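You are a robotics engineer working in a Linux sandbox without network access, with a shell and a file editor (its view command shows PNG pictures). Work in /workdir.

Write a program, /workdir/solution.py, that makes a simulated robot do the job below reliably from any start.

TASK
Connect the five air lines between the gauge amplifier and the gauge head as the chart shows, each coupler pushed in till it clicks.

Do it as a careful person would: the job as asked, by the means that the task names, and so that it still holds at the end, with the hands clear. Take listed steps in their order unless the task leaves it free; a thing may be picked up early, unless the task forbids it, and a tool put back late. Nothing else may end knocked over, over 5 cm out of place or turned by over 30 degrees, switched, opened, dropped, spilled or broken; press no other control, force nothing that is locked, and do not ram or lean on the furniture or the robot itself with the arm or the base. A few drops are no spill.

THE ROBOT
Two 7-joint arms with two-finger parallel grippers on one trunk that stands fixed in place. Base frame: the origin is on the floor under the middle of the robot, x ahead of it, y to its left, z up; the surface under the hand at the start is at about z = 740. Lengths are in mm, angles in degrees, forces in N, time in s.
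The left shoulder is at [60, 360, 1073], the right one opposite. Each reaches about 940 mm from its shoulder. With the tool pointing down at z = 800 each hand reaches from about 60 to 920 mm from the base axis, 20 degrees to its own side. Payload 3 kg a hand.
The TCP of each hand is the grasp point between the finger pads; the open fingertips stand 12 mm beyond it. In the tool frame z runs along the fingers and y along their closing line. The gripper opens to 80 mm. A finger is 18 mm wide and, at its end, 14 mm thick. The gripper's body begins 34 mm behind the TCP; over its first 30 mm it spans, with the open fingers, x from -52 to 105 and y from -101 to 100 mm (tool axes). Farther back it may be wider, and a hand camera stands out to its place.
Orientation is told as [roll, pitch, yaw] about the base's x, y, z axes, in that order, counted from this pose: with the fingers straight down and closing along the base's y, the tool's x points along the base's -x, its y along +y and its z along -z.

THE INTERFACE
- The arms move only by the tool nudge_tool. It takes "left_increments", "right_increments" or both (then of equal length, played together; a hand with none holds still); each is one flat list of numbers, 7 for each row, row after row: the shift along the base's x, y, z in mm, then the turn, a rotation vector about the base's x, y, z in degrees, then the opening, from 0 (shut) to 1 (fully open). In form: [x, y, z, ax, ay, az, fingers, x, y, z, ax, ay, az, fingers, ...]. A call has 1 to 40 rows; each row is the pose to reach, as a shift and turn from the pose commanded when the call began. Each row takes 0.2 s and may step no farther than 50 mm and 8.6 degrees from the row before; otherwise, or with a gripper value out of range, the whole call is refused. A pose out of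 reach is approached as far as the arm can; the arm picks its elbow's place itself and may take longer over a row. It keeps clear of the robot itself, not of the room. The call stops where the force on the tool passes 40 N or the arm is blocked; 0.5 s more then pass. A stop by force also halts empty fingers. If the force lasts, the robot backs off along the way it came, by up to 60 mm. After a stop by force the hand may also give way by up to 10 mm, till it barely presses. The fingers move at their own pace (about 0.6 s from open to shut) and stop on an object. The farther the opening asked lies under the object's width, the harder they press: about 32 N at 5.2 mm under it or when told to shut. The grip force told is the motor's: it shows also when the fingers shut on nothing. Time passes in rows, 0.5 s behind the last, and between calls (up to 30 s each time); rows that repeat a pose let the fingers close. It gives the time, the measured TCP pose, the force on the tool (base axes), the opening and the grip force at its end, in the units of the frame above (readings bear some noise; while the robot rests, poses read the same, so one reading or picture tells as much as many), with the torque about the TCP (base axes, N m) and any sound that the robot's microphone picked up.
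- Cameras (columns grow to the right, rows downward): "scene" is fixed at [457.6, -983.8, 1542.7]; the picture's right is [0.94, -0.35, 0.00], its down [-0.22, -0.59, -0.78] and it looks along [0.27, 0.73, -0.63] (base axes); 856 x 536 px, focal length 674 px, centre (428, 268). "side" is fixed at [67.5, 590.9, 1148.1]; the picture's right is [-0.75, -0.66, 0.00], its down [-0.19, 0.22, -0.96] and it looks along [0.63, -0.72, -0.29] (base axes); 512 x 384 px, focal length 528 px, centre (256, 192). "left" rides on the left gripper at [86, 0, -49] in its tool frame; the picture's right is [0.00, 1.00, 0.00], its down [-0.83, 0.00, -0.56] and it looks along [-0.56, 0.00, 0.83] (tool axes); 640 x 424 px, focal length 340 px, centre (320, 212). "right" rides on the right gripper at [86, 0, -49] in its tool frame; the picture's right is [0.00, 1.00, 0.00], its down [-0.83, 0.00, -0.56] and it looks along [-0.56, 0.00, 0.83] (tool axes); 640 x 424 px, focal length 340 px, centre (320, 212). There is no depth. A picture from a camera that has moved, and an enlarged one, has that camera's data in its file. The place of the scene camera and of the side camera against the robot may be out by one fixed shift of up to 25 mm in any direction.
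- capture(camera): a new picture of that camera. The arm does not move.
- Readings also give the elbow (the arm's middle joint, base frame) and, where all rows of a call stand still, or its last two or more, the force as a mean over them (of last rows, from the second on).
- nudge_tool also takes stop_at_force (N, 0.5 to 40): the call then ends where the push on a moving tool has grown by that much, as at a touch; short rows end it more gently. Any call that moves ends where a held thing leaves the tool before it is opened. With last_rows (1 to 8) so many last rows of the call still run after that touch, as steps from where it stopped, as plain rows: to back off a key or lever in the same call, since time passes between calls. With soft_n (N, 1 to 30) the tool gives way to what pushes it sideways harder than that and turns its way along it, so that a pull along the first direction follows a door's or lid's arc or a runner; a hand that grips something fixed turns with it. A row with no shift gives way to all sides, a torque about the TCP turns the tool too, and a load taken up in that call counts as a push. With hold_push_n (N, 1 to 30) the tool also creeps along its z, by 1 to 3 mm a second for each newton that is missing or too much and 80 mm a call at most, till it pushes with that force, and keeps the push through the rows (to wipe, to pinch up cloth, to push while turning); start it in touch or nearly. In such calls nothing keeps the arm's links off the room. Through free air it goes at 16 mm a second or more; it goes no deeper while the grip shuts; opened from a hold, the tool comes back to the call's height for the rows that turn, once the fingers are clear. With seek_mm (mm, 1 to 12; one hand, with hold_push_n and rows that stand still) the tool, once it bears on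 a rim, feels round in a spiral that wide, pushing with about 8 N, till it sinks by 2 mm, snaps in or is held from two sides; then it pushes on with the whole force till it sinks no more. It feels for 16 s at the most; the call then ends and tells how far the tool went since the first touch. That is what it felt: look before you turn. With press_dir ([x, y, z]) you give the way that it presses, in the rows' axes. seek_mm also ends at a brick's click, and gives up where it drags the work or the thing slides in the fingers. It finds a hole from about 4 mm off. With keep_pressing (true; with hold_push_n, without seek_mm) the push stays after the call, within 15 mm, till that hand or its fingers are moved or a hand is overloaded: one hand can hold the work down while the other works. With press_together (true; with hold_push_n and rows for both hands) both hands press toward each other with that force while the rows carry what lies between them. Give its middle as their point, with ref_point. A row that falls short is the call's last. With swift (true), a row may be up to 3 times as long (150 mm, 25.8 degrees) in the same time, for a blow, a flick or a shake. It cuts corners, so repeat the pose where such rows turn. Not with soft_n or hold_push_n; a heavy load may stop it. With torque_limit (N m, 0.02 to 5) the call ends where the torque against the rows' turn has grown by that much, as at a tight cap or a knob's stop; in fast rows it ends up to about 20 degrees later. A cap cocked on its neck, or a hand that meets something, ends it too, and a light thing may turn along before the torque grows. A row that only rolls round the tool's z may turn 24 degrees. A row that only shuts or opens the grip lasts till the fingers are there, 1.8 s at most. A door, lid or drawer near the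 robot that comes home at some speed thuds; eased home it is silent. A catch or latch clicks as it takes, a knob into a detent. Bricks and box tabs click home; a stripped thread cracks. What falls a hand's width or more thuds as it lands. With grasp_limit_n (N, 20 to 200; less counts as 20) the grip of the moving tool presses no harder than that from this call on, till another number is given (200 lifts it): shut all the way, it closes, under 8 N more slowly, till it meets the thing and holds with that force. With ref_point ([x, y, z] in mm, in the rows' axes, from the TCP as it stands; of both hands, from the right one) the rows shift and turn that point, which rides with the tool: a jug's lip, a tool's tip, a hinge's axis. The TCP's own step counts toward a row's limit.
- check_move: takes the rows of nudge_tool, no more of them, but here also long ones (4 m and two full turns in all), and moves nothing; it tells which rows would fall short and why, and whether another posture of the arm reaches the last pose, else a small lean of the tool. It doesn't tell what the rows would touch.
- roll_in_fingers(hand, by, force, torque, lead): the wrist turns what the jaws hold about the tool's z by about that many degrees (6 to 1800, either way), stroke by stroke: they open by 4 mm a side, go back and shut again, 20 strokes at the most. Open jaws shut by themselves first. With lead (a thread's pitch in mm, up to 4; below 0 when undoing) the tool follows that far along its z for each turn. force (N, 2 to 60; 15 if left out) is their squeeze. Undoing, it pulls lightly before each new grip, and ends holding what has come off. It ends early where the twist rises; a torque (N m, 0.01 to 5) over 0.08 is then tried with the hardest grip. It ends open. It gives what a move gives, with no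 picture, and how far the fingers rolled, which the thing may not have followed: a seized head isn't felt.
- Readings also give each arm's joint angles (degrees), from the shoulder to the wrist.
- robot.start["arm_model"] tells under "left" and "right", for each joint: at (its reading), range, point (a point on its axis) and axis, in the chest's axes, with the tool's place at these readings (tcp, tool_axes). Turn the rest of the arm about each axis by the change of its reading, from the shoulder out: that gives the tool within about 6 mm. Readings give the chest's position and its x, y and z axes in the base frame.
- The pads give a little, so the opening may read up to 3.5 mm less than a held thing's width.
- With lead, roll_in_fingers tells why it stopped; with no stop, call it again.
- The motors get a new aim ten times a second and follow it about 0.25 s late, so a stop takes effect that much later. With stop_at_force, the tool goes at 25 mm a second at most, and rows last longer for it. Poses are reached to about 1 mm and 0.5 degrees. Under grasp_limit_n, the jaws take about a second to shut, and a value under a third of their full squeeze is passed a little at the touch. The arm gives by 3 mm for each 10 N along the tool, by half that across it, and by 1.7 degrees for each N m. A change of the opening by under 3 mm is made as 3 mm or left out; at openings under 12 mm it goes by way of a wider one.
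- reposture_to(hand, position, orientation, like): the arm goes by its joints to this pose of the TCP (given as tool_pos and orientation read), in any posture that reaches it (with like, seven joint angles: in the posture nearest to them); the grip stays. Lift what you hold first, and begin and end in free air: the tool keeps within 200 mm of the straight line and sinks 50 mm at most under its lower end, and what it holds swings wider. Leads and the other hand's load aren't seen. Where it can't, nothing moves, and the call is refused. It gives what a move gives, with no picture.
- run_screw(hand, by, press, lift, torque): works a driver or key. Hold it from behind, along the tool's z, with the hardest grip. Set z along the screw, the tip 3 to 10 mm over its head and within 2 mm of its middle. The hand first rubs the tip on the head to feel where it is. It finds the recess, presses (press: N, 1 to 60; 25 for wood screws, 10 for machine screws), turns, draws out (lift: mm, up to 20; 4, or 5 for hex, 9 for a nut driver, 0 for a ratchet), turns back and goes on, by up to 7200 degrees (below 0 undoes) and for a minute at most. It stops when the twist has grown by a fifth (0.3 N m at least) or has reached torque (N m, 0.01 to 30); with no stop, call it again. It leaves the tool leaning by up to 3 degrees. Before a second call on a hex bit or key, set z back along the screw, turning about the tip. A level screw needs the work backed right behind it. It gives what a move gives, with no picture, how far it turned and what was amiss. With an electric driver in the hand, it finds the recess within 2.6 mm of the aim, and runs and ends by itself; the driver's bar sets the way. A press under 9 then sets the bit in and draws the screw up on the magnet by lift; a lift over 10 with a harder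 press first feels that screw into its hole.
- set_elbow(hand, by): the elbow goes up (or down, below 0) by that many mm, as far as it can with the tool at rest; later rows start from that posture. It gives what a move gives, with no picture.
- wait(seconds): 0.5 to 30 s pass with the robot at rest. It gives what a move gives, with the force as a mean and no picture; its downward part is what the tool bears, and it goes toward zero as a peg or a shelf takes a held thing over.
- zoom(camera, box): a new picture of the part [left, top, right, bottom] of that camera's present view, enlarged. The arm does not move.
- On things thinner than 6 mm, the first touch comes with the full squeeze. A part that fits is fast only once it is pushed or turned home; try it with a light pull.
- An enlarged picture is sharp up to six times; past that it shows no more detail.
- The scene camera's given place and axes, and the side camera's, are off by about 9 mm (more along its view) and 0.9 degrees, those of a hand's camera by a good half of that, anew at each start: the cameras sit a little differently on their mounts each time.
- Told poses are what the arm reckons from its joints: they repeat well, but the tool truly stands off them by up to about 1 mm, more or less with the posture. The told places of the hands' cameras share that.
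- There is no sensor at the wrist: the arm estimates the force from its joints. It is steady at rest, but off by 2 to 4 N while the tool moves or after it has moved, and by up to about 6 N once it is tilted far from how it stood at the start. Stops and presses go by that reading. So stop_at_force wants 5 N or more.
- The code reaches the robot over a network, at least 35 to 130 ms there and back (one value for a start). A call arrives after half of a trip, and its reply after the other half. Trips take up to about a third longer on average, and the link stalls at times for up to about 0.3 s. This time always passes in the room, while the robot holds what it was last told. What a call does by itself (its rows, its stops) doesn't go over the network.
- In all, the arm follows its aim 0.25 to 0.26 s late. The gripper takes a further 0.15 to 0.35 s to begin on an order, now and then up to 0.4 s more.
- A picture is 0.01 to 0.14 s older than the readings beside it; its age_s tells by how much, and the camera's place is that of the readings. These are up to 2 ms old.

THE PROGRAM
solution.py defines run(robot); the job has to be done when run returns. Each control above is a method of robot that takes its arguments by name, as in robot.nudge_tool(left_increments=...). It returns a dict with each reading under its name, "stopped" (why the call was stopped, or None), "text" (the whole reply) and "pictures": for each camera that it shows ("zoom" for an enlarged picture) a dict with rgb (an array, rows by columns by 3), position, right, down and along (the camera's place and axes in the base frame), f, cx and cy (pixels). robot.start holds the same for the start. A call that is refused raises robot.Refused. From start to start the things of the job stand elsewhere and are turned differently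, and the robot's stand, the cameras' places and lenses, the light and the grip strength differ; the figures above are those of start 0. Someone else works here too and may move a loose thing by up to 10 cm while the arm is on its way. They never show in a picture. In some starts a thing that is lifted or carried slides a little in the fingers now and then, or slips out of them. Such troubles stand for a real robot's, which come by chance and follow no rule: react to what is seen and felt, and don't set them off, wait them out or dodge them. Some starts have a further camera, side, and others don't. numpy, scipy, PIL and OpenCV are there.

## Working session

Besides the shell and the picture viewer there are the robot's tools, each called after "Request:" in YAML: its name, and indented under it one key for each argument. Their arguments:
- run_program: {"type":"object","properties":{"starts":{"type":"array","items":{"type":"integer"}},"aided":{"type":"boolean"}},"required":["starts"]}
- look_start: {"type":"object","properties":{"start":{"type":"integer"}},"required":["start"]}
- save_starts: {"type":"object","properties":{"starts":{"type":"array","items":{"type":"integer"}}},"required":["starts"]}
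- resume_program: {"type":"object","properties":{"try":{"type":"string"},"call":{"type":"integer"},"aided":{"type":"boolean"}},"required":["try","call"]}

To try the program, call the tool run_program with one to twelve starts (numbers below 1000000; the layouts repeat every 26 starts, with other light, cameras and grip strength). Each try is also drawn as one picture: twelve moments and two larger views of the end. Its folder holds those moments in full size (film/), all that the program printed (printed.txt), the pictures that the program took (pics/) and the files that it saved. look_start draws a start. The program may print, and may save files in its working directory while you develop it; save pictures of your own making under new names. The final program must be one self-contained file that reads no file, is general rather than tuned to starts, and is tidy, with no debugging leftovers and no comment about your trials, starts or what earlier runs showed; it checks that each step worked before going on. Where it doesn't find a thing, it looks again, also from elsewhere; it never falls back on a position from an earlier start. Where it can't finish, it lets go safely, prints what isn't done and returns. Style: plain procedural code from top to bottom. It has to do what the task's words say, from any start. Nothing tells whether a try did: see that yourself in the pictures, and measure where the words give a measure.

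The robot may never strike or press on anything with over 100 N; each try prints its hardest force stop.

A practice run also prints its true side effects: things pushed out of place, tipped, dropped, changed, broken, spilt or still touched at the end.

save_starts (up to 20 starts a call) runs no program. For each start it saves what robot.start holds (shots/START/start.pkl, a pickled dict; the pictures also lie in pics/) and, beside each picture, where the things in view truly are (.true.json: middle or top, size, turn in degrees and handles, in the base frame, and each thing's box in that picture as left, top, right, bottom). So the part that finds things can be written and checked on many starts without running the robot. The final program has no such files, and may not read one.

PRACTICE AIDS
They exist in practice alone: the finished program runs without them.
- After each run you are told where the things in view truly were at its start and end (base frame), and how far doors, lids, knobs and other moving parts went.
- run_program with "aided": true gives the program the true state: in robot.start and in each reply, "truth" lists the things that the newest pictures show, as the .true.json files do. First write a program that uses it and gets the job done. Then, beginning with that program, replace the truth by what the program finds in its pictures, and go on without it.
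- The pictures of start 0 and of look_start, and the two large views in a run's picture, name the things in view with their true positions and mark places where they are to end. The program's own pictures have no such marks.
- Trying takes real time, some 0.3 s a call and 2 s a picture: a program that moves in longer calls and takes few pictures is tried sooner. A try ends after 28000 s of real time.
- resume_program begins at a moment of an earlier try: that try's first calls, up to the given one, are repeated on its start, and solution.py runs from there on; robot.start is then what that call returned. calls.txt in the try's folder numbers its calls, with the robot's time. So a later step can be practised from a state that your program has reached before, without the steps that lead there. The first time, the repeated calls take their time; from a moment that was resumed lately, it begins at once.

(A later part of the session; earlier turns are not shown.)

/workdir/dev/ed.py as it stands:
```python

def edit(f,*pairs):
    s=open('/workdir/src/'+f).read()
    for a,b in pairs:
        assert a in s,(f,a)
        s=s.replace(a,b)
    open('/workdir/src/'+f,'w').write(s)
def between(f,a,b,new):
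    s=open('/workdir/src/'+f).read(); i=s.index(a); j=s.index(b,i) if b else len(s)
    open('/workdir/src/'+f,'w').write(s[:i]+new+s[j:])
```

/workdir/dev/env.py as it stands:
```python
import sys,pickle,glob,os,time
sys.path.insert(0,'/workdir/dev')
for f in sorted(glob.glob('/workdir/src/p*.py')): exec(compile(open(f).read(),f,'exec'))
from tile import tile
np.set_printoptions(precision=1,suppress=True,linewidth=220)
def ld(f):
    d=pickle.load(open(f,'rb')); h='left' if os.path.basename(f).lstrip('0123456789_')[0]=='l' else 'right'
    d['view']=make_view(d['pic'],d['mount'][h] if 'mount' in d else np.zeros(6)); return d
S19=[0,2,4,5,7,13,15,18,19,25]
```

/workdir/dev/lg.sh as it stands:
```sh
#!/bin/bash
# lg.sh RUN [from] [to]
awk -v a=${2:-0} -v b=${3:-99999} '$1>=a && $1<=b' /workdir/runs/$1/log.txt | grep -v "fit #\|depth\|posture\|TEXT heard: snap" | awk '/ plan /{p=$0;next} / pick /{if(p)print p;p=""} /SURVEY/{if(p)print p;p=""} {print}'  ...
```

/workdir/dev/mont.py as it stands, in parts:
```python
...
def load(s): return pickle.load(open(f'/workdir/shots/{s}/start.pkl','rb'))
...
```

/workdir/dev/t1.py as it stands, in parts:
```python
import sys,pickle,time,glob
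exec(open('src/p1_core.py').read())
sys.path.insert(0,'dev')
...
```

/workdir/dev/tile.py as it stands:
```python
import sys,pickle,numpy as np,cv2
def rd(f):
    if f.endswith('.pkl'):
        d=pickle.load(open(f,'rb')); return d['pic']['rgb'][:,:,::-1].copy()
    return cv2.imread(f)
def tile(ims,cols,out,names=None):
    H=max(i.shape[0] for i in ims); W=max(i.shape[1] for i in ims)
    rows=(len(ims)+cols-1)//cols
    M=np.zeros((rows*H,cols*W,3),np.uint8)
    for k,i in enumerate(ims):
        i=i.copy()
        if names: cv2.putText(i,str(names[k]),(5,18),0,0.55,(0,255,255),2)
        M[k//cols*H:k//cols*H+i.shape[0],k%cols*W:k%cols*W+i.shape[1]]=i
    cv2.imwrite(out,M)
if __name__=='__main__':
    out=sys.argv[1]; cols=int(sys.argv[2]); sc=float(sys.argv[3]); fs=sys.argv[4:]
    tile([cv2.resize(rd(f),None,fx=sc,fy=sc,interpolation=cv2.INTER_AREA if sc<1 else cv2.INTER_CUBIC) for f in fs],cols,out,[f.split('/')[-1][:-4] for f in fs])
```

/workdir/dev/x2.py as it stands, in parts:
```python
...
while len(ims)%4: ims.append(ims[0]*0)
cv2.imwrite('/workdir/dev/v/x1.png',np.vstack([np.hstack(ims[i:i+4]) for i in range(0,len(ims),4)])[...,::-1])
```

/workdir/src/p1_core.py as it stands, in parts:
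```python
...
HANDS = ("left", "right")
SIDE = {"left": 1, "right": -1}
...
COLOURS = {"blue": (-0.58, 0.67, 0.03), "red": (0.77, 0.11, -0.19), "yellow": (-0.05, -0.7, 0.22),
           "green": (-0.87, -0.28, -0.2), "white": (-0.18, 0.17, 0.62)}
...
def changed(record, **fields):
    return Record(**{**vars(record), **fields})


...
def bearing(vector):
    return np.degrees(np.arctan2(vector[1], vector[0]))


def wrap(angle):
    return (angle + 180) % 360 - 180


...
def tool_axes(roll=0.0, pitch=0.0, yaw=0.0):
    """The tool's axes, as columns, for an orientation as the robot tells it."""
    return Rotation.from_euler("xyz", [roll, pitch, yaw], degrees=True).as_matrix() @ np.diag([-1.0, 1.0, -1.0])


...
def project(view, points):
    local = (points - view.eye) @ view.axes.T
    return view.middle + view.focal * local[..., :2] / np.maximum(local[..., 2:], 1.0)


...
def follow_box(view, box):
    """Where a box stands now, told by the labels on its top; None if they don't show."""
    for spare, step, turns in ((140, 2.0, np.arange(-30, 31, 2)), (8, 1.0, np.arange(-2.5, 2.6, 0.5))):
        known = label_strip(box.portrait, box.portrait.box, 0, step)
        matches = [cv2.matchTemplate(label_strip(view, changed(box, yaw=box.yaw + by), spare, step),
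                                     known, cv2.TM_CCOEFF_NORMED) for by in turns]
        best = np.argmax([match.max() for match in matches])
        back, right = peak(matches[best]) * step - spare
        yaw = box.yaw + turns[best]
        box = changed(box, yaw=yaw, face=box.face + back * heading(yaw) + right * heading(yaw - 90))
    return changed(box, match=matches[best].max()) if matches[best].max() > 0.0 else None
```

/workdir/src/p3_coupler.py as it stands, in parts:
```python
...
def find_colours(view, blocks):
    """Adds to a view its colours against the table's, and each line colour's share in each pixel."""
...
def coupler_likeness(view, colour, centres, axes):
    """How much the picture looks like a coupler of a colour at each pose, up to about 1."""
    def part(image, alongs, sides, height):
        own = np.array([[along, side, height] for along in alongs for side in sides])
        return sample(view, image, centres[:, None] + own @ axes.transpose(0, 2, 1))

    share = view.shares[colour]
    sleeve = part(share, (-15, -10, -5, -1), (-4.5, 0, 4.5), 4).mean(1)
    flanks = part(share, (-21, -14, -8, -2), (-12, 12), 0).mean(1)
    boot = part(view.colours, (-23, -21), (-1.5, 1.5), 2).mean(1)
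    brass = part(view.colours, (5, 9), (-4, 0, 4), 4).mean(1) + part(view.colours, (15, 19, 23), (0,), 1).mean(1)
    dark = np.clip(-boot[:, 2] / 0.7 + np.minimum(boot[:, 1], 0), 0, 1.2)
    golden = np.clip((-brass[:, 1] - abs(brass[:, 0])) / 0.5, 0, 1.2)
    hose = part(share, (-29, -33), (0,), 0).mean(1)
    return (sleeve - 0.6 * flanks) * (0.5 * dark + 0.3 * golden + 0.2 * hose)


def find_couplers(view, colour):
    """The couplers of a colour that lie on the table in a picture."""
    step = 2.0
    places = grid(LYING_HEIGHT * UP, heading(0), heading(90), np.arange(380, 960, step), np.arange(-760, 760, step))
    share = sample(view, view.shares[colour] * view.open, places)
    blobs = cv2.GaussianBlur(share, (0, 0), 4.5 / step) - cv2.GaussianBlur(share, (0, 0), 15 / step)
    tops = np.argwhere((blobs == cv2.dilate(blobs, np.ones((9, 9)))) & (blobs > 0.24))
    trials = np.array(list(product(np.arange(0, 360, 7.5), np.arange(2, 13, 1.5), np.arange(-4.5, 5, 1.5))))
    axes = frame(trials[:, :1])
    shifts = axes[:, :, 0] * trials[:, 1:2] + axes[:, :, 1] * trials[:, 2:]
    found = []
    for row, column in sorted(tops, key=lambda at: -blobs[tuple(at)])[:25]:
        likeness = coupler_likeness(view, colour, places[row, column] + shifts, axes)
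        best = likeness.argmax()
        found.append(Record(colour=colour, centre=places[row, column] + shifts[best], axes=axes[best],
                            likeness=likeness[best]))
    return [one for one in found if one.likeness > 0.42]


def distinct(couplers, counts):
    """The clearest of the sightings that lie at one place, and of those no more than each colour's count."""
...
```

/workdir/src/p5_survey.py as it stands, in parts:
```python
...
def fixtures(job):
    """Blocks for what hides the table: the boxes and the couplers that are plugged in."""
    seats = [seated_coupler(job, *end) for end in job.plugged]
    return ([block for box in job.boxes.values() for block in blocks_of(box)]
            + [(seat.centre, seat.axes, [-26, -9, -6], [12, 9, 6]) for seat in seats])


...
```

```bash
cd /workdir && grep -n "joint 7" runs/02[23]*/log.txt | cut -c1-220 | head; python3 - <<'EOF'
exec(open('/workdir/dev/env.py').read())
for f in sorted(glob.glob('/workdir/runs/023_start31/*_survey.pkl')):
    d=pickle.load(open(f,'rb')); r=d['read']; print(f[-14:-11],r['time'],np.array(r['left_joint angles']).round(),np.array(r['right_joint angles']).round())
EOF
```

```text
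runs/023_start30/log.txt:331: 917.5    TEXT left hand out of reach, approached as far as the arm can: row 9 (row 9: joint 7 at its end (1 is at the shoulder); short by 3.0 mm and 8.0 degrees)
runs/023_start30/log.txt:332: 921.5    TEXT left hand out of reach, approached as far as the arm can: row 2 (row 2: joint 7 at its end (1 is at the shoulder); short by 1.0 mm and 4.0 degrees)
runs/023_start31/log.txt:34: 159.2    TEXT right hand out of reach, approached as far as the arm can: row 22 (row 22: joint 7 at its end (1 is at the shoulder); short by 1.0 mm and 8.0 degrees)
runs/023_start31/log.txt:35: 164.6    TEXT right hand out of reach, approached as far as the arm can: row 1 (row 1: joint 7 at its end (1 is at the shoulder); short by 4.0 mm and 3.0 degrees)
runs/023_start31/log.txt:36: 166.8    TEXT right hand out of reach, approached as far as the arm can: row 1 (row 1: joint 7 at its end (1 is at the shoulder); short by 3.0 mm and 0.0 degrees)
runs/023_start31/log.txt:38: 167.5    TEXT right hand out of reach, approached as far as the arm can: row 1 (row 1: joint 7 at its end (1 is at the shoulder); short by 31.0 mm and 0.0 degrees)
runs/023_start31/log.txt:46: 193.2    TEXT right hand out of reach, approached as far as the arm can: row 22 (row 22: joint 7 at its end (1 is at the shoulder); short by 1.0 mm and 7.0 degrees)
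runs/023_start31/log.txt:47: 199.4    TEXT right hand out of reach, approached as far as the arm can: row 1 (row 1: joint 7 at its end (1 is at the shoulder); short by 4.0 mm and 2.0 degrees)
runs/023_start31/log.txt:48: 202.3    TEXT right hand out of reach, approached as far as the arm can: row 1 (row 1: joint 7 at its end (1 is at the shoulder); short by 9.0 mm and 0.0 degrees)
runs/023_start31/log.txt:50: 203.0    TEXT right hand out of reach, approached as far as the arm can: row 1 (row 1: joint 7 at its end (1 is at the shoulder); short by 32.0 mm and 0.0 degrees)
001 42.3 [ 11. -13.  12. 118.   6.  82.  22.] [  4. -13.  18. 118.   7.  82.  20.]
004 107.5 [-27.  -8.  35. 111.   5.  83.   7.] [ -2.  -6.  11. 111.   2.  83.   9.]
005 126.8 [-22.  -8.  30. 112.   5.  83.   7.] [ -1.  -7.  10. 111.   3.  83.   8.]
008 149.7 [-22.  -8.  30. 111.   5.  83.   6.] [  4.  -6.   6. 111.   2.  83.   9.]
011 185.5 [-20. -17.  40. 118.  13.  83.  15.] [ 13. -13.  10. 118.   6.  82.  21.]
014 222.7 [-20. -17.  39. 118.  13.  83.  15.] [  7. -13.  15. 118.   7.  82.  20.]
016 231.7 [-22.  -8.  30. 111.   5.  83.   7.] [ -1.  -7.  10. 111.   3.  83.   8.]
021 283.6 [-23.  -7.  31. 111.   5.  83.   6.] [  2.  -7.   7. 112.   2.  83.   9.]
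026 331.4 [  7.  -6.   3. 111.   2.  83.   9.] [  2.  -6.   7. 111.   2.  83.   9.]
027 356.8 [ 0.  5. -3. 97. -0. 86. -3.] [ 3.  5. -6. 97. -0. 86. -3.]
030 387.9 [ 11.   5. -15.  98.   1.  85.  -4.] [ 1.  5. -4. 98.  0. 86. -3.]
035 449.6 [ 15.  -6.  -5. 111.   1.  83.  10.] [  6.  -6.   4. 111.   2.  83.   9.]
036 469.3 [ 18.  -6.  -8. 111.   0.  83.  10.] [  6.  -6.   4. 111.   2.  83.   9.]
037 488.7 [ 22.  -7. -11. 111.   0.  83.  11.] [  6.  -6.   4. 112.   2.  83.   9.]
042 533.4 [ 20.  -6.  -9. 111.   1.  83.  10.] [ -5.  -7.  14. 111.   3.  83.   9.]
045 543.4 [ 18.  -6.  -8. 111.   1.  83.  10.] [ -4.  -7.  13. 111.   3.  83.   8.]
048 553.3 [ 19.  -6.  -9. 111.   0.  83.  10.] [ -3.  -7.  12. 112.   3.  83.   8.]
051 563.4 [ 18.  -6.  -7. 111.   1.  83.  10.] [ -3.  -6.  12. 111.   3.  83.   9.]
054 591.4 [ 14. -14. -16. 123.  -4.  79.  -1.] [ 36.  63.  36.  57. -30.  64. -34.]
057 617.3 [ 17.  -6.  -7. 111.   1.  83.  10.] [-23.  -8.  31. 111.   5.  83.   7.]
058 646.8 [ 27.  20. -11.  77.   6.  91.  16.] [-10.  24.  37.  77. -10.  91.  26.]
061 675.0 [24. 20. -6. 78.  4. 90. 17.] [-11.  24.  39.  77. -12.  92.  27.]
064 702.7 [ 32.  21. -17.  77.   8.  91.  15.] [-12.  24.  40.  77. -11.  91.  27.]
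065 726.4 [ 20.   6. -24.  98.   2.  85.  -4.] [-26.   6.  24.  98.  -3.  85.  -1.]
070 814.3 [ 3.  5. -6. 98.  0. 85. -4.] [-27.   6.  25.  98.  -3.  86.  -1.]
075 867.1 [ 1.  5. -4. 98.  0. 85. -3.] [-27.   6.  25.  97.  -3.  86.  -1.]
080 929.3 [ 12.   5. -15.  98.   1.  85.  -4.] [-28.   6.  26.  98.  -3.  85.  -1.]
083 945.6 [ 20.   6. -24.  97.   2.  86.  -4.] [-30.   6.  28.  98.  -3.  86.  -1.]
084 971.6 [ 0.  5. -3. 98. -0. 86. -3.] [-29.   6.  27.  97.  -3.  86.  -1.]
085 998.3 [  7.   5. -11.  98.   1.  85.  -4.] [-30.   6.  29.  97.  -3.  85.  -1.]
086 1028.0 [ 30.  20. -14.  78.   7.  90.  16.] [-13.  24.  41.  77. -12.  92.  27.]
087 1055.8 [-0.  5. -3. 98. -0. 85. -3.] [-33.   6.  31.  97.  -4.  86.  -1.]
093 1110.1 [  7.  -6.   2. 111.   2.  83.   9.] [-31.  -8.  38. 111.   6.  83.   6.]
099 1163.5 [ 18.   6. -23.  98.   2.  85.  -5.] [-35.   6.  34.  98.  -3.  85.  -1.]
```

View /workdir/dev/v/s1.png

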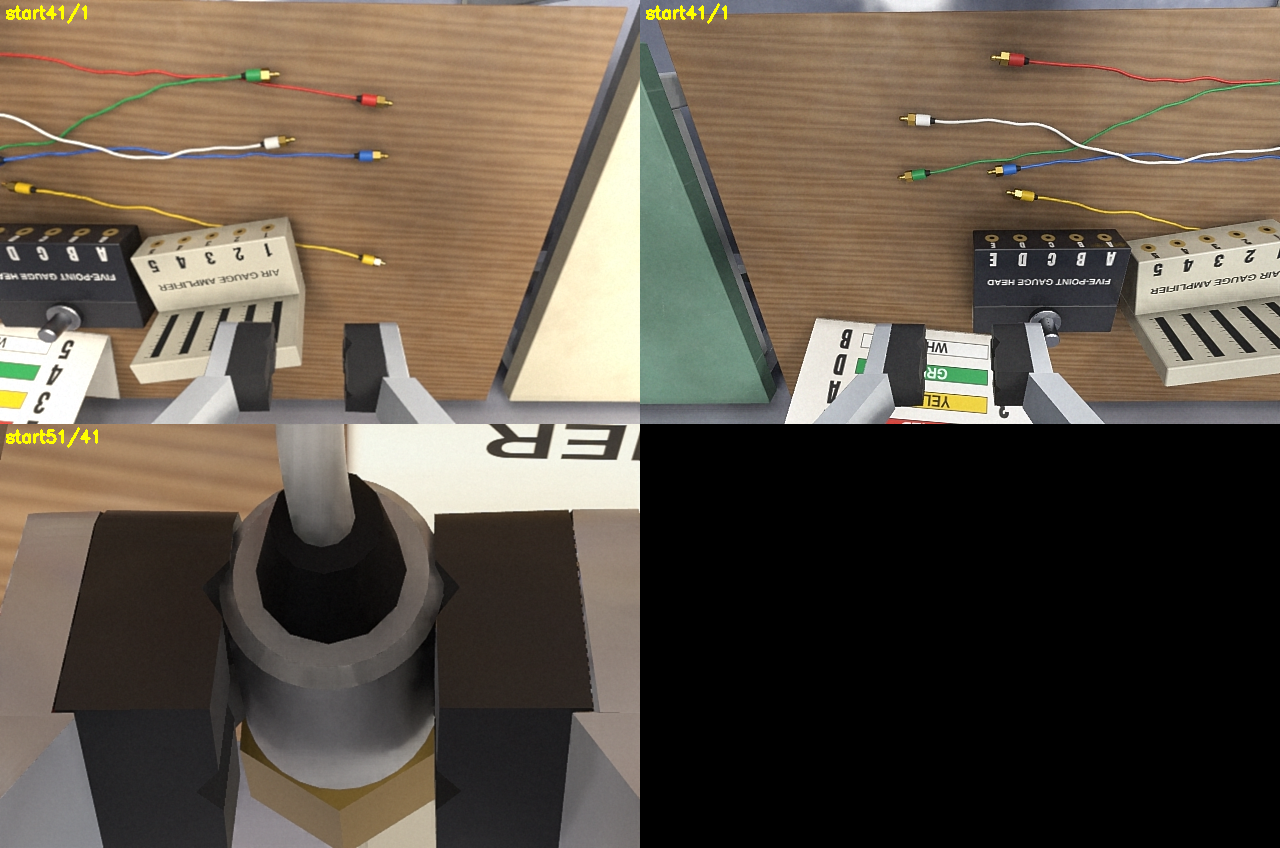

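```bash
cd /workdir && cat > dev/x5.py <<'EOF'
exec(open('/workdir/dev/env.py').read())
src=open('/workdir/src/p3_coupler.py').read().replace('one.likeness > 0.42','one.likeness > 0.2'); exec(src)
fs=sorted(glob.glob('/workdir/runs/02[23]*/*_survey.pkl'))
R=[]
for f in fs[::2]:
    d=pickle.load(open(f,'rb')); job=Record(**d['job'])
    T=[t for t in d['truth'] if 'coupler' in t['name']]
    if len(T)<10: continue
    for k,v in enumerate(d['views']):
        v=find_colours(v,fixtures(job))
        for c in COLOURS:
            for one in distinct(find_couplers(v,c),{c:9}):
                e=min(np.linalg.norm(one.centre[:2]-t['centre'][:2]) for t in T if t['name'].startswith(c))
                R.append((f,k,one,e,project(v,one.centre)))
pickle.dump(R,open('/tmp/R.pkl','wb'))
for c in COLOURS:
    g=np.array([r[2].likeness for r in R if r[2].colour==c and r[3]<15]); b=np.array([r[2].likeness for r in R if r[2].colour==c and r[3]>=15])
    print(c,len(g),np.percentile(g,[1,5,10,25,50]).round(2).tolist(),len(b),np.sort(b)[::-1][:12].round(2).tolist())
EOF
time python3 dev/x5.py
```

```text
blue 483 [0.21, 0.26, 0.34, 0.71, 0.82] 147 [0.6000000238418579, 0.5799999833106995, 0.5699999928474426, 0.5699999928474426, 0.49000000953674316, 0.47999998927116394, 0.44999998807907104, 0.4399999976158142, 0.4399999976158142, 0.4300000071525574, 0.4099999964237213, 0.4000000059604645]
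red 459 [0.37, 0.6, 0.72, 0.79, 0.88] 88 [1.0199999809265137, 0.8999999761581421, 0.8700000047683716, 0.8600000143051147, 0.8600000143051147, 0.8500000238418579, 0.8500000238418579, 0.8399999737739563, 0.8299999833106995, 0.8199999928474426, 0.8100000023841858, 0.7900000214576721]
yellow 578 [0.31, 0.51, 0.61, 0.73, 0.9] 1221 [1.0499999523162842, 1.0499999523162842, 1.0399999618530273, 1.0399999618530273, 1.0399999618530273, 1.0299999713897705, 1.0299999713897705, 1.0299999713897705, 1.0199999809265137, 1.0199999809265137, 1.0099999904632568, 1.0]
green 444 [0.4, 0.7, 0.73, 0.78, 0.85] 88 [1.0299999713897705, 0.8700000047683716, 0.8199999928474426, 0.8100000023841858, 0.800000011920929, 0.800000011920929, 0.800000011920929, 0.7900000214576721, 0.7900000214576721, 0.7900000214576721, 0.7900000214576721, 0.7799999713897705]
white 359 [0.34, 0.49, 0.6, 0.79, 0.89] 272 [1.0199999809265137, 0.9900000095367432, 0.9800000190734863, 0.949999988079071, 0.8999999761581421, 0.8799999952316284, 0.8600000143051147, 0.8500000238418579, 0.8500000238418579, 0.8500000238418579, 0.8399999737739563, 0.8399999737739563]
real	2m30.130s
user	2m26.029s
sys	0m5.669s
```

```bash
cd /workdir && cat > dev/x6.py <<'EOF'
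exec(open('/workdir/dev/env.py').read())
R=pickle.load(open('/tmp/R.pkl','rb'))
from functools import lru_cache
@lru_cache(4)
def L(f): return pickle.load(open(f,'rb'))
def crop(r):
    v=L(r[0])['views'][r[1]]; p=r[4]
    im=cv2.getRectSubPix(v.rgb,(48,36),tuple(map(float,p))); im=cv2.resize(im,None,fx=2.5,fy=2.5,interpolation=cv2.INTER_CUBIC)
    cv2.putText(im,'%s %.2f e%d'%(r[2].colour[0],r[2].likeness,r[3]),(1,11),0,0.4,(0,255,255),1); cv2.putText(im,r[0][23:29],(1,87),0,0.4,(0,255,255),1); return im
rng=np.random.default_rng(1)
def uniq(rs,n):
    seen={}
    for r in rs: seen.setdefault((r[0][:26],r[2].colour,tuple((r[2].centre[:2]//30))),r)
    rs=list(seen.values()); return sorted([rs[i] for i in rng.permutation(len(rs))[:n]],key=lambda r:r[0])
bad=uniq([r for r in R if r[3]>=15 and r[2].likeness>0.42],60); weak=uniq([r for r in R if r[3]<15 and r[2].likeness<0.5],36)
ims=[crop(r) for r in bad]; 
while len(ims)%12: ims.append(ims[0]*0)
ims+=[ims[0]*0]*0+[crop(r) for r in weak]
while len(ims)%12: ims.append(ims[0]*0)
cv2.imwrite('/workdir/dev/v/x1.png',np.vstack([np.hstack(ims[i:i+12]) for i in range(0,len(ims),12)])[...,::-1]); print(len(bad),len(weak))
EOF
python3 dev/x6.py
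```

```text
60 36
```

View /workdir/dev/v/x1.png

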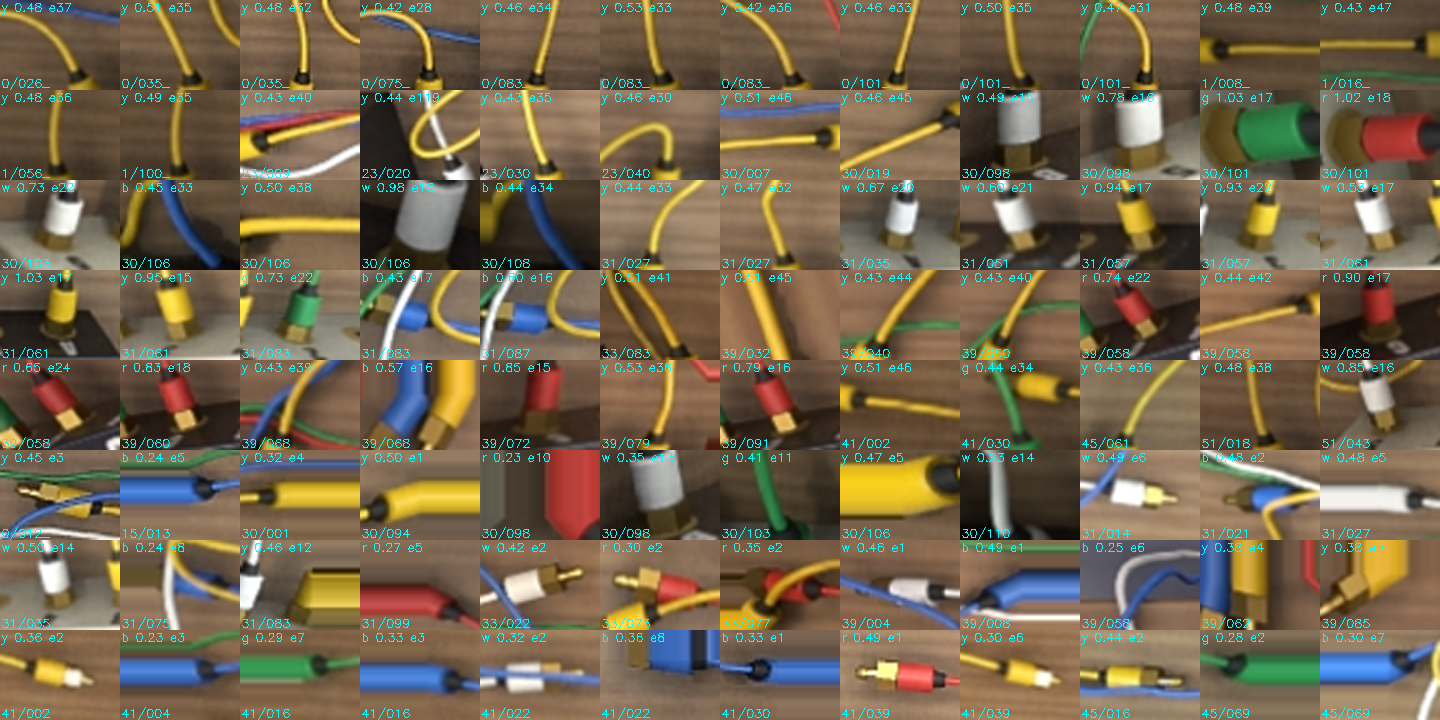

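```bash
cd /workdir && cat > /tmp/e.py <<'EOF'
exec(open('/workdir/dev/ed.py').read())
edit('p1_core.py',('changed(box, match=matches[best].max()) if matches[best].max() > 0.0 else None','box if matches[best].max() > 0.55 else None'))
edit('p3_coupler.py',('''    sleeve = part(share, (-15, -10, -5, -1), (-4.5, 0, 4.5), 4).mean(1)
''','''    stripes = part(share, (-15, -10, -5, -1), (-4.5, 0, 4.5), 4).reshape(-1, 4, 3).mean(1)
    sleeve = (stripes.mean(1) + stripes.min(1)) / 2
'''),('''    golden = np.clip((-brass[:, 1] - abs(brass[:, 0])) / 0.5, 0, 1.2)
''','''    glare = part(view.colours, (5, 9), (-4, 0, 4), 4)[..., 2].mean(1) * (colour != "white")
    golden = np.clip(np.maximum(-brass[:, 1] - abs(brass[:, 0]), glare - 0.3) / 0.5, 0, 1.2)
'''))
EOF
python3 /tmp/e.py; sed -i 's/for f in fs\[::2\]:/for f in [f for f in fs[::2] if not any(s in f for s in ("t30","t31","t39"))]:/; s/np.sort(b)\[::-1\]\[:12\].round(2).tolist()/np.sort(b)[::-1][:12].astype(float).round(2).tolist()/' dev/x5.py; python3 dev/x5.py; python3 dev/x6.py
```

```text
blue 306 [0.21, 0.34, 0.58, 0.68, 0.79] 29 [0.29, 0.29, 0.29, 0.28, 0.28, 0.26, 0.26, 0.24, 0.23, 0.22, 0.21, 0.21]
red 307 [0.32, 0.56, 0.64, 0.72, 0.79] 1 [0.2]
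yellow 366 [0.34, 0.44, 0.55, 0.69, 0.85] 247 [0.51, 0.45, 0.44, 0.43, 0.43, 0.42, 0.42, 0.41, 0.41, 0.4, 0.4, 0.39]
green 333 [0.54, 0.66, 0.68, 0.72, 0.8] 21 [0.32, 0.31, 0.3, 0.29, 0.29, 0.29, 0.29, 0.28, 0.26, 0.25, 0.25, 0.25]
white 269 [0.27, 0.55, 0.7, 0.78, 0.89] 45 [0.87, 0.85, 0.83, 0.83, 0.82, 0.82, 0.82, 0.8, 0.79, 0.78, 0.77, 0.77]
6 16
```

View /workdir/dev/v/x1.png

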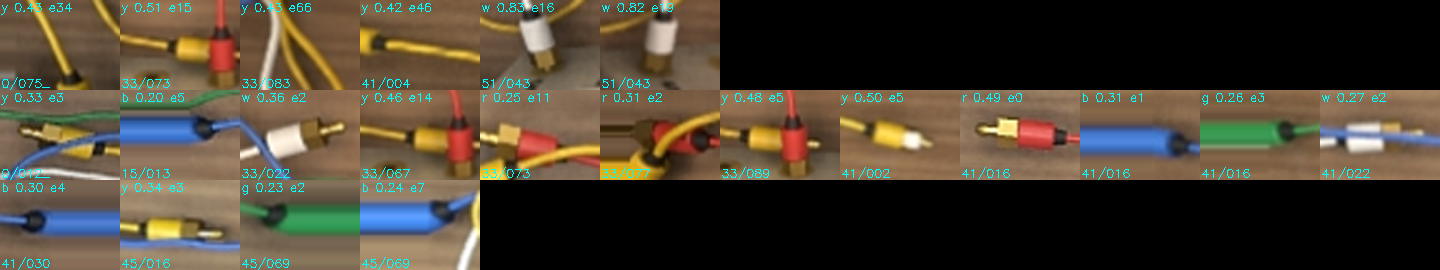

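```bash
cd /workdir && W=170 dev/lg.sh 023_start31 145 225; W=170 dev/lg.sh 023_start30 900 930; python3 - <<'EOF'
import pickle
d=pickle.load(open('/workdir/shots/0/start.pkl','rb'))
for h in('left','right'): print([(j['at'],j['range']) for j in d['arm_model'][h]['joints']] if 'joints' in d['arm_model'][h] else d['arm_model'][h])
EOF
```

```text
 145.7 LAID yellow [ 700.8 -378.7 783.9]
 149.7 SURVEY #8 call 95 0 in; b(686,-124,-67) b(489,308,142) g(579,120,105) g(593,-428,-97) r(465,-352,-90) r(474,202,89) w(577,-297,-97) w(655,244,59) y(615,150,75) y(7
 159.2 TEXT right hand out of reach, approached as far as the arm can: row 22 (row 22: joint 7 at its end (1 is at the shoulder); short by 1.0 mm and 8.0 degrees)
 164.6 TEXT right hand out of reach, approached as far as the arm can: row 1 (row 1: joint 7 at its end (1 is at the shoulder); short by 4.0 mm and 3.0 degrees)
 166.8 TEXT right hand out of reach, approached as far as the arm can: row 1 (row 1: joint 7 at its end (1 is at the shoulder); short by 3.0 mm and 0.0 degrees)
 159.2 plan right sleeve rpy [ 11. 0. -68.] z 761.6 open 26 cost 36 
 167.5 pick blue None
 167.5 TEXT right hand out of reach, approached as far as the arm can: row 1 (row 1: joint 7 at its end (1 is at the shoulder); short by 31.0 mm and 0.0 degrees)
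 185.5 SURVEY #11 call 111 0 in; b(678,-128,-67) b(486,309,142) g(591,-428,-97) g(578,119,105) r(478,201,89) r(464,-352,-90) w(577,-298,-97) w(658,245,59) y(701,-392,-82)
 193.2 TEXT right hand out of reach, approached as far as the arm can: row 22 (row 22: joint 7 at its end (1 is at the shoulder); short by 1.0 mm and 7.0 degrees)
 199.4 TEXT right hand out of reach, approached as far as the arm can: row 1 (row 1: joint 7 at its end (1 is at the shoulder); short by 4.0 mm and 2.0 degrees)
 202.3 TEXT right hand out of reach, approached as far as the arm can: row 1 (row 1: joint 7 at its end (1 is at the shoulder); short by 9.0 mm and 0.0 degrees)
 193.2 plan right sleeve rpy [ 11. 1. -69.] z 761.6 open 26 cost 36 
 203.0 pick blue None
 203.0 TEXT right hand out of reach, approached as far as the arm can: row 1 (row 1: joint 7 at its end (1 is at the shoulder); short by 32.0 mm and 0.0 degrees)
 222.7 SURVEY #14 call 127 0 in; b(670,-156,-90) b(495,310,135) g(591,-428,-97) g(587,99,127) r(478,201,89) r(464,-351,-90) w(581,-296,-120) w(644,233,82) y(700,-396,-90)
 901.7 hold True [ 713.8 -331. 783.2] [-0.1 11.3 -8.7] 13.5
 906.6 LAID yellow [ 715.3 -337.2 791.5]
 910.0 SURVEY #91 call 466 8 in; y(722,-348,-67) y(507,158,105)
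 917.5 TEXT left hand out of reach, approached as far as the arm can: row 9 (row 9: joint 7 at its end (1 is at the shoulder); short by 3.0 mm and 8.0 degrees)
 921.5 TEXT left hand out of reach, approached as far as the arm can: row 2 (row 2: joint 7 at its end (1 is at the shoulder); short by 1.0 mm and 4.0 degrees)
 917.5 plan left sleeve rpy [ -0. 2. -72.] z 754.1 open 26 cost 20 
 925.2 pick yellow None
 925.2 TEXT left hand out of reach, approached as far as the arm can: row 6 (row 6: joint 5, 6 at its end (1 is at the shoulder); short by 5.0 mm and 4.0 degrees)
 927.8 TEXT left hand out of reach, approached as far as the arm can: row 2 (row 2: joint 5, 6 at its end (1 is at the shoulder); short by 9.0 mm and 7.0 degrees)
{'at': [13.5, 1.48, 7.57, 121.55, -0.22, 57.0, 21.19], 'range': [[-164.0, 164.0], [-99.0, 99.0], [-164.0, 164.0], [6.0, 174.0], [-164.0, 164.0], [-33.0, 179.0], [-209.0, 119.0]], 'point': [[60.0, 360.0, 0.0], [60.0, 360.0, 0.0], [67.9, 358.1, 315.9], [144.9, 328.4, 313.8], [487.1, 196.1, 173.7], [487.1, 196.1, 173.7], [569.1, 164.3, 66.7]], 'axis': [[0.0, 0.0, -1.0], [0.2334, 0.9724, 0.0], [-0.0251, 0.006, -0.9997], [0.3595, 0.9331, -0.0034], [-0.7818, 0.3032, 0.5449], [0.3614, 0.9324, -0.0002], [0.0005, 0.0001, 1.0]], 'slides': [False, False, False, False, False, False, False], 'tcp': [569.1, 164.3, -33.3], 'tool_axes': [[-1.0, 0.0, 0.0005], [0.0, 1.0, -0.0001], [-0.0005, -0.0001, -1.0]]}
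{'at': [-0.03, -27.29, 4.02, 139.86, 2.07, 67.48, 2.83], 'range': [[-164.0, 164.0], [-99.0, 99.0], [-164.0, 164.0], [6.0, 174.0], [-164.0, 164.0], [-33.0, 179.0], [-209.0, 119.0]], 'point': [[60.0, -360.0, 0.0], [60.0, -360.0, 0.0], [-84.9, -359.9, 280.8], [-11.7, -354.2, 318.6], [373.9, -332.6, 247.0], [373.9, -332.6, 247.0], [461.6, -328.3, 139.9]], 'axis': [[0.0, 0.0, 1.0], [0.0005, 1.0, 0.0], [-0.4585, 0.0002, 0.8887], [-0.0617, 0.9976, -0.0321], [0.922, 0.0447, -0.3845], [-0.0479, 0.9989, 0.0012], [-0.0017, 0.0011, -1.0]], 'slides': [False, False, False, False, False, False, False], 'tcp': [461.4, -328.2, 39.9], 'tool_axes': [[-1.0, 0.0015, 0.0017], [0.0015, 1.0, 0.0011], [-0.0017, 0.0011, -1.0]]}
```

```bash
cd /workdir && python3 - <<'EOF'
exec(open('/workdir/dev/env.py').read())
rows=[]
for f in sorted(glob.glob('/workdir/runs/02[23]*/*_fit[12].pkl')):
    d=pickle.load(open(f,'rb')); r=d['read']
    h=min(HANDS,key=lambda h:r[h+'_tool_pos'][2]); q=np.array(r[h+'_joint angles']); p=np.array(r[h+'_tool_pos']); o=np.array(r[h+'_orientation']); A=tool_axes(*o)
    fl=p-200*A[:,2]-[60,360*SIDE[h],1073]; yaw=wrap(bearing(A[:,1])-90)*SIDE[h]
    pred=yaw-bearing(fl)*SIDE[h]
    rows.append((q[6]-pred,f[14:33],h[0],p.round(),o.round(),q.round(),round(pred),np.array(r[h+'_elbow']).round()))
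rows.sort(key=lambda r:-r[5][6])
for r in rows[:16]: print('%.0f'%r[0],*r[1:])
e=np.array([r[0] for r in rows if r[6]>40]); print(np.percentile(e,[1,10,50,90,99]))
EOF
```

```text
16 023_start45/050_fit r [ 501. -379.  789.] [  -0.   -8. -103.] [  2.  18.  -4. 145. -20.  19. 120.] 104 [ 239. -361. 1346.]
15 022_start23/052_fit r [ 504. -315.  789.] [ -0.  -8. -94.] [ 11.  19.  -5. 145. -20.  19. 119.] 103 [ 238. -333. 1345.]
11 023_start30/037_fit l [542. 224. 789.] [ 0. -8. 90.] [ 22.  24.  -5. 134. -13.  24. 119.] 108 [ 254.  290. 1326.]
17 023_start30/060_fit l [560. 318. 790.] [  0. -15.  92.] [ 21.  25. -14. 133. -21.  26. 119.] 102 [ 261.  303. 1324.]
10 023_start41/052_fit r [ 524. -233.  789.] [  0.  -8. -90.] [ 23.  22.  -7. 138. -12.  22. 119.] 109 [ 244. -292. 1334.]
16 023_start45/071_fit l [593. 170. 790.] [ -0. -21.  76.] [ 40.  33. -17. 119. -20.  34. 119.] 103 [ 258.  223. 1293.]
11 023_start51/057_fit r [ 524. -229.  788.] [  0.  -8. -90.] [ 24.  23.  -8. 138. -13.  22. 119.] 109 [ 245. -289. 1333.]
13 023_start51/068_fit l [474. 263. 790.] [-0. -8. 89.] [ 25.  17. -11. 149. -16.  17. 119.] 106 [ 221.  302. 1351.]
14 022_start23/047_fit l [555. 241. 790.] [  0. -15.  85.] [ 31.  26. -15. 132. -17.  27. 118.] 104 [ 253.  269. 1321.]
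13 023_start33/086_fit r [ 505. -241.  789.] [  0.  -8. -85.] [ 22.  20.  -6. 142. -16.  20. 117.] 104 [ 237. -299. 1340.]
11 023_start33/024_fit r [ 524. -206.  789.] [ -0.  -8. -84.] [ 25.  23.  -6. 137. -13.  23. 116.] 106 [ 244. -283. 1331.]
15 023_start39/034_fit l [589. 249. 789.] [-0. -8. 86.] [ 10.  28.   2. 126. -20.  27. 115.] 101 [ 279.  319. 1312.]
16 023_start30/066_fit r [ 484. -318.  789.] [  0.  -8. -89.] [ 14.  17.  -8. 149. -20.  16. 114.] 98 [ 229. -331. 1351.]
-0 023_start33/021_fit r [ 494. -242.  792.] [  0.   0. -99.] [ 15.  19.   0. 146.   0.  15. 114.] 114 [ 233. -314. 1346.]
0 023_start39/052_fit r [ 511. -186.  792.] [  0.   0. -93.] [ 21.  22.   0. 139.  -0.  19. 114.] 114 [ 241. -291. 1336.]
7 023_start51/073_fit r [ 460. -280.  789.] [  0.  -8. -93.] [ 35.  17. -21. 152.  -7.  15. 114.] 108 [ 211. -289. 1354.]
[-51.7 -27.7 -14.7   7.2  17.6]
```

```bash
cd /workdir && W=190 dev/lg.sh 023_start45 | grep -v "grip\| port \|STOP\|hold" | cut -c1-190 | head -75
```

```text
 19.3 box head True [ 703.4 -234.3 772.1] -0.7 0.1
 33.7 box amp True [719.2 28.5 767.1] -1.6 0.4
 37.6 chart [('b', 0, 2), ('r', 1, 4), ('y', 2, 0), ('g', 3, 3), ('w', 4, 1)]
 39.8 SURVEY #1 call 30 0 in; b(705,250,82) b(604,-300,-105) g(549,64,97) g(576,-490,-90) r(485,-392,-90) r(498,165,89) w(606,258,89) w(538,-295,-112) y(660,95,89) y(723,-460,-82)
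 47.2 plan right sleeve rpy [-0. 1. 95.] z 753.6 open 26 cost 20 
 52.4 pick yellow width 13.9 z 753.6
 83.4 LAID yellow [ 525.6 -453.5 784.3]
 83.4 HAULED yellow
 100.9 box head True [ 701.4 -233. 768.5] -1.1 0.2
 105.2 SURVEY #4 call 69 0 in; b(705,250,82) b(604,-299,-97) g(552,65,89) g(578,-492,-90) r(486,-392,-90) r(498,165,89) w(607,258,89) w(538,-296,-112) y(522,-468,-105) y(661,49,89)
 113.3 plan right sleeve rpy [ 6. 11. -100.] z 760.8 open 26 cost 32 
 119.0 pick blue width 13.3 z 760.8
 130.6 LAID blue [ 643.4 -408. 790.7]
 134.6 SURVEY #7 call 83 0 in; b(689,134,82) b(643,-421,-97) g(552,65,89) g(578,-492,-90) r(486,-392,-90) r(498,165,89) w(606,258,89) w(538,-296,-112) y(522,-468,-105) y(664,48,89)
 141.9 plan left sleeve rpy [-16. -1. 81.] z 759.2 open 21 cost 44 
 147.1 pick blue width 13.3 z 758.5
 157.1 LAID blue [675.1 213.2 790.1]
 161.1 SURVEY #10 call 97 0 in; b(646,-331,-90) b(676,227,89) g(551,66,97) g(578,-491,-90) r(486,-392,-90) r(498,166,89) w(606,258,89) w(538,-296,-112) y(521,-468,-112) y(664,56,82)
 168.7 plan right sleeve rpy [ 16. -2. -93.] z 760.0 open 26 cost 40 
 173.7 pick blue width 13.0 z 760.1
 183.7 LAID blue [ 627.8 -408. 790.4]
 187.9 SURVEY #13 call 111 0 in; b(679,135,82) b(632,-422,-90) g(551,64,97) g(578,-491,-90) r(486,-392,-90) r(498,167,89) w(607,258,89) w(538,-296,-112) y(520,-468,-112) y(662,55,89)
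 194.8 plan left sleeve rpy [-16. -2. 86.] z 759.4 open 21 cost 43 
 200.3 pick blue width 13.3 z 759.6
 210.5 LAID blue [663.2 212.5 789.9]
 216.7 SURVEY #16 call 126 0 in; b(633,-329,-97) b(666,227,89) g(551,66,97) g(578,-490,-90) r(486,-392,-90) r(498,165,89) w(606,258,89) w(538,-296,-112) y(521,-468,-112) y(658,57,89)
 224.1 plan right sleeve rpy [ 6. 18. -92.] z 761.6 open 26 cost 34 
 229.8 pick blue width 11.0 z 765.2
 233.9 LAID blue [ 636.3 -320.3 800. ]
 237.9 SURVEY #19 call 139 0 in; b(666,227,89) b(636,-331,-97) g(551,64,97) g(578,-492,-90) r(486,-392,-90) r(498,167,89) w(607,258,89) w(538,-296,-112) y(521,-464,-120) y(658,56,89)
 254.8 RAKED left [674.3 15.2 754.8]
 237.9 plan None
 258.2 SURVEY #20 call 148 0 in; b(663,214,59) b(637,-323,-82) g(552,65,89) g(578,-492,-90) r(486,-392,-90) r(498,165,89) w(607,256,82) w(539,-296,-112) y(578,59,89) y(521,-464,-120)
 264.4 plan left sleeve rpy [-6. 10. 60.] z 757.0 open 26 cost 27 
 269.8 pick blue width 13.6 z 756.7
 280.9 LAID blue [547.4 228.2 788.4]
 285.1 SURVEY #23 call 162 0 in; b(546,240,105) b(633,-308,-82) g(551,64,97) g(578,-490,-90) r(484,-392,-90) r(498,166,89) w(607,256,82) w(539,-294,-112) y(580,59,89) y(521,-464,-120)
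 301.0 RAKED right [ 640.8 -267.3 754.8]
 285.1 plan right hose rpy [ 0. 0. -40.] z 752.8 open 24 cost 124 
 304.0 SURVEY #24 call 171 0 in; b(560,-312,-90) b(548,238,105) g(552,65,89) g(578,-488,-82) r(486,-392,-90) r(498,165,89) w(607,256,82) w(528,-297,-97) y(578,57,89) y(509,-486,-105)
 311.7 plan left sleeve rpy [ 0. -19. 81.] z 755.1 open 26 cost 5 proper
 316.8 pick white width 13.6 z 755.3
 353.1 PLUG white amp True
 360.5 SURVEY #30 call 195 1 in; b(544,243,97) b(562,-314,-90) g(549,64,97) g(578,-488,-82) r(486,-392,-90) r(498,165,89) w(527,-335,-105) y(509,-486,-105) y(576,59,82)
 372.0 plan right body rpy [ 0. 12. 51.] z 758.2 open 31 cost 66 
 377.2 pick white width 13.6 z 758.5
 391.1 LAID white [ 638.7 -472.9 790.3]
 395.2 SURVEY #33 call 209 1 in; b(545,225,97) b(567,-321,-82) g(549,64,97) g(578,-488,-82) r(486,-392,-90) r(498,165,89) w(638,-482,-90) y(507,-487,-105) y(582,53,89)
 402.7 plan right sleeve rpy [ -0. -9. -86.] z 754.7 open 26 cost 1 proper
 407.8 pick white width 13.6 z 755.1
 443.6 PLUG white head True
 450.3 SURVEY #38 call 234 2 in; b(545,229,97) b(567,-321,-82) g(551,64,97) g(578,-488,-82) r(486,-392,-90) r(498,165,89) y(508,-487,-105) y(586,54,82)
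 455.9 plan None
 455.9 pick yellow None
 459.8 SURVEY #40 call 239 2 in; b(545,229,97) b(567,-321,-82) g(551,64,97) g(578,-488,-82) r(486,-392,-90) r(498,165,89) y(508,-487,-105) y(584,54,82)
 471.8 plan left hex rpy [ 0. -10. 82.] z 758.0 open 21 cost 49 
 477.0 pick yellow width 15.7 z 758.3
 487.4 LAID yellow [596.3 160. 789.4]
 493.4 SURVEY #43 call 254 2 in; b(534,286,105) b(568,-262,-97) g(549,64,97) g(579,-488,-75) r(486,-392,-90) r(498,165,89) y(596,149,82) y(506,-394,-105)
 499.3 plan right hose rpy [ 0. 0. -107.] z 752.8 open 16 cost 81 
 506.5 pick yellow width 2.6 z 753.1
 514.2 LAID yellow [ 469.3 -316. 785.3]
 518.6 SURVEY #45 call 267 2 in; b(534,286,105) b(570,-262,-90) g(549,64,97) g(578,-488,-82) r(432,-384,-105) r(498,165,89) y(596,149,82) y(454,-361,-120)
 528.9 plan right sleeve rpy [ -0. -2. -118.] z 757.0 open 26 cost 16 
 534.1 pick yellow width 13.6 z 757.4
 542.5 LAID yellow [ 501.1 -378. 787.2]
 549.3 SURVEY #48 call 282 2 in; b(534,286,105) b(570,-262,-90) g(549,64,97) g(578,-488,-82) r(433,-387,-105) r(498,165,89) y(596,149,82) y(498,-390,-105)
 557.3 plan right sleeve rpy [ -0. -10. -101.] z 755.0 open 26 cost 1 proper
 562.4 pick yellow width 13.6 z 755.4
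 595.8 PLUG yellow head True
 601.8 SURVEY #53 call 306 3 in; b(534,286,105) b(601,-258,-82) g(549,64,97) g(578,-488,-82) r(431,-386,-112) r(498,165,89) y(622,145,75)
 608.6 plan left sleeve rpy [-6. 0. 79.] z 755.6 open 26 cost 23 
 613.8 pick yellow width 13.6 z 755.8
 625.9 LAID yellow [629.4 273.9 787.4]
 630.0 SURVEY #56 call 320 3 in; b(507,328,135) b(618,-182,-82) g(578,-488,-82) g(551,66,82) r(498,165,89) r(433,-387,-105) y(630,282,89)
```

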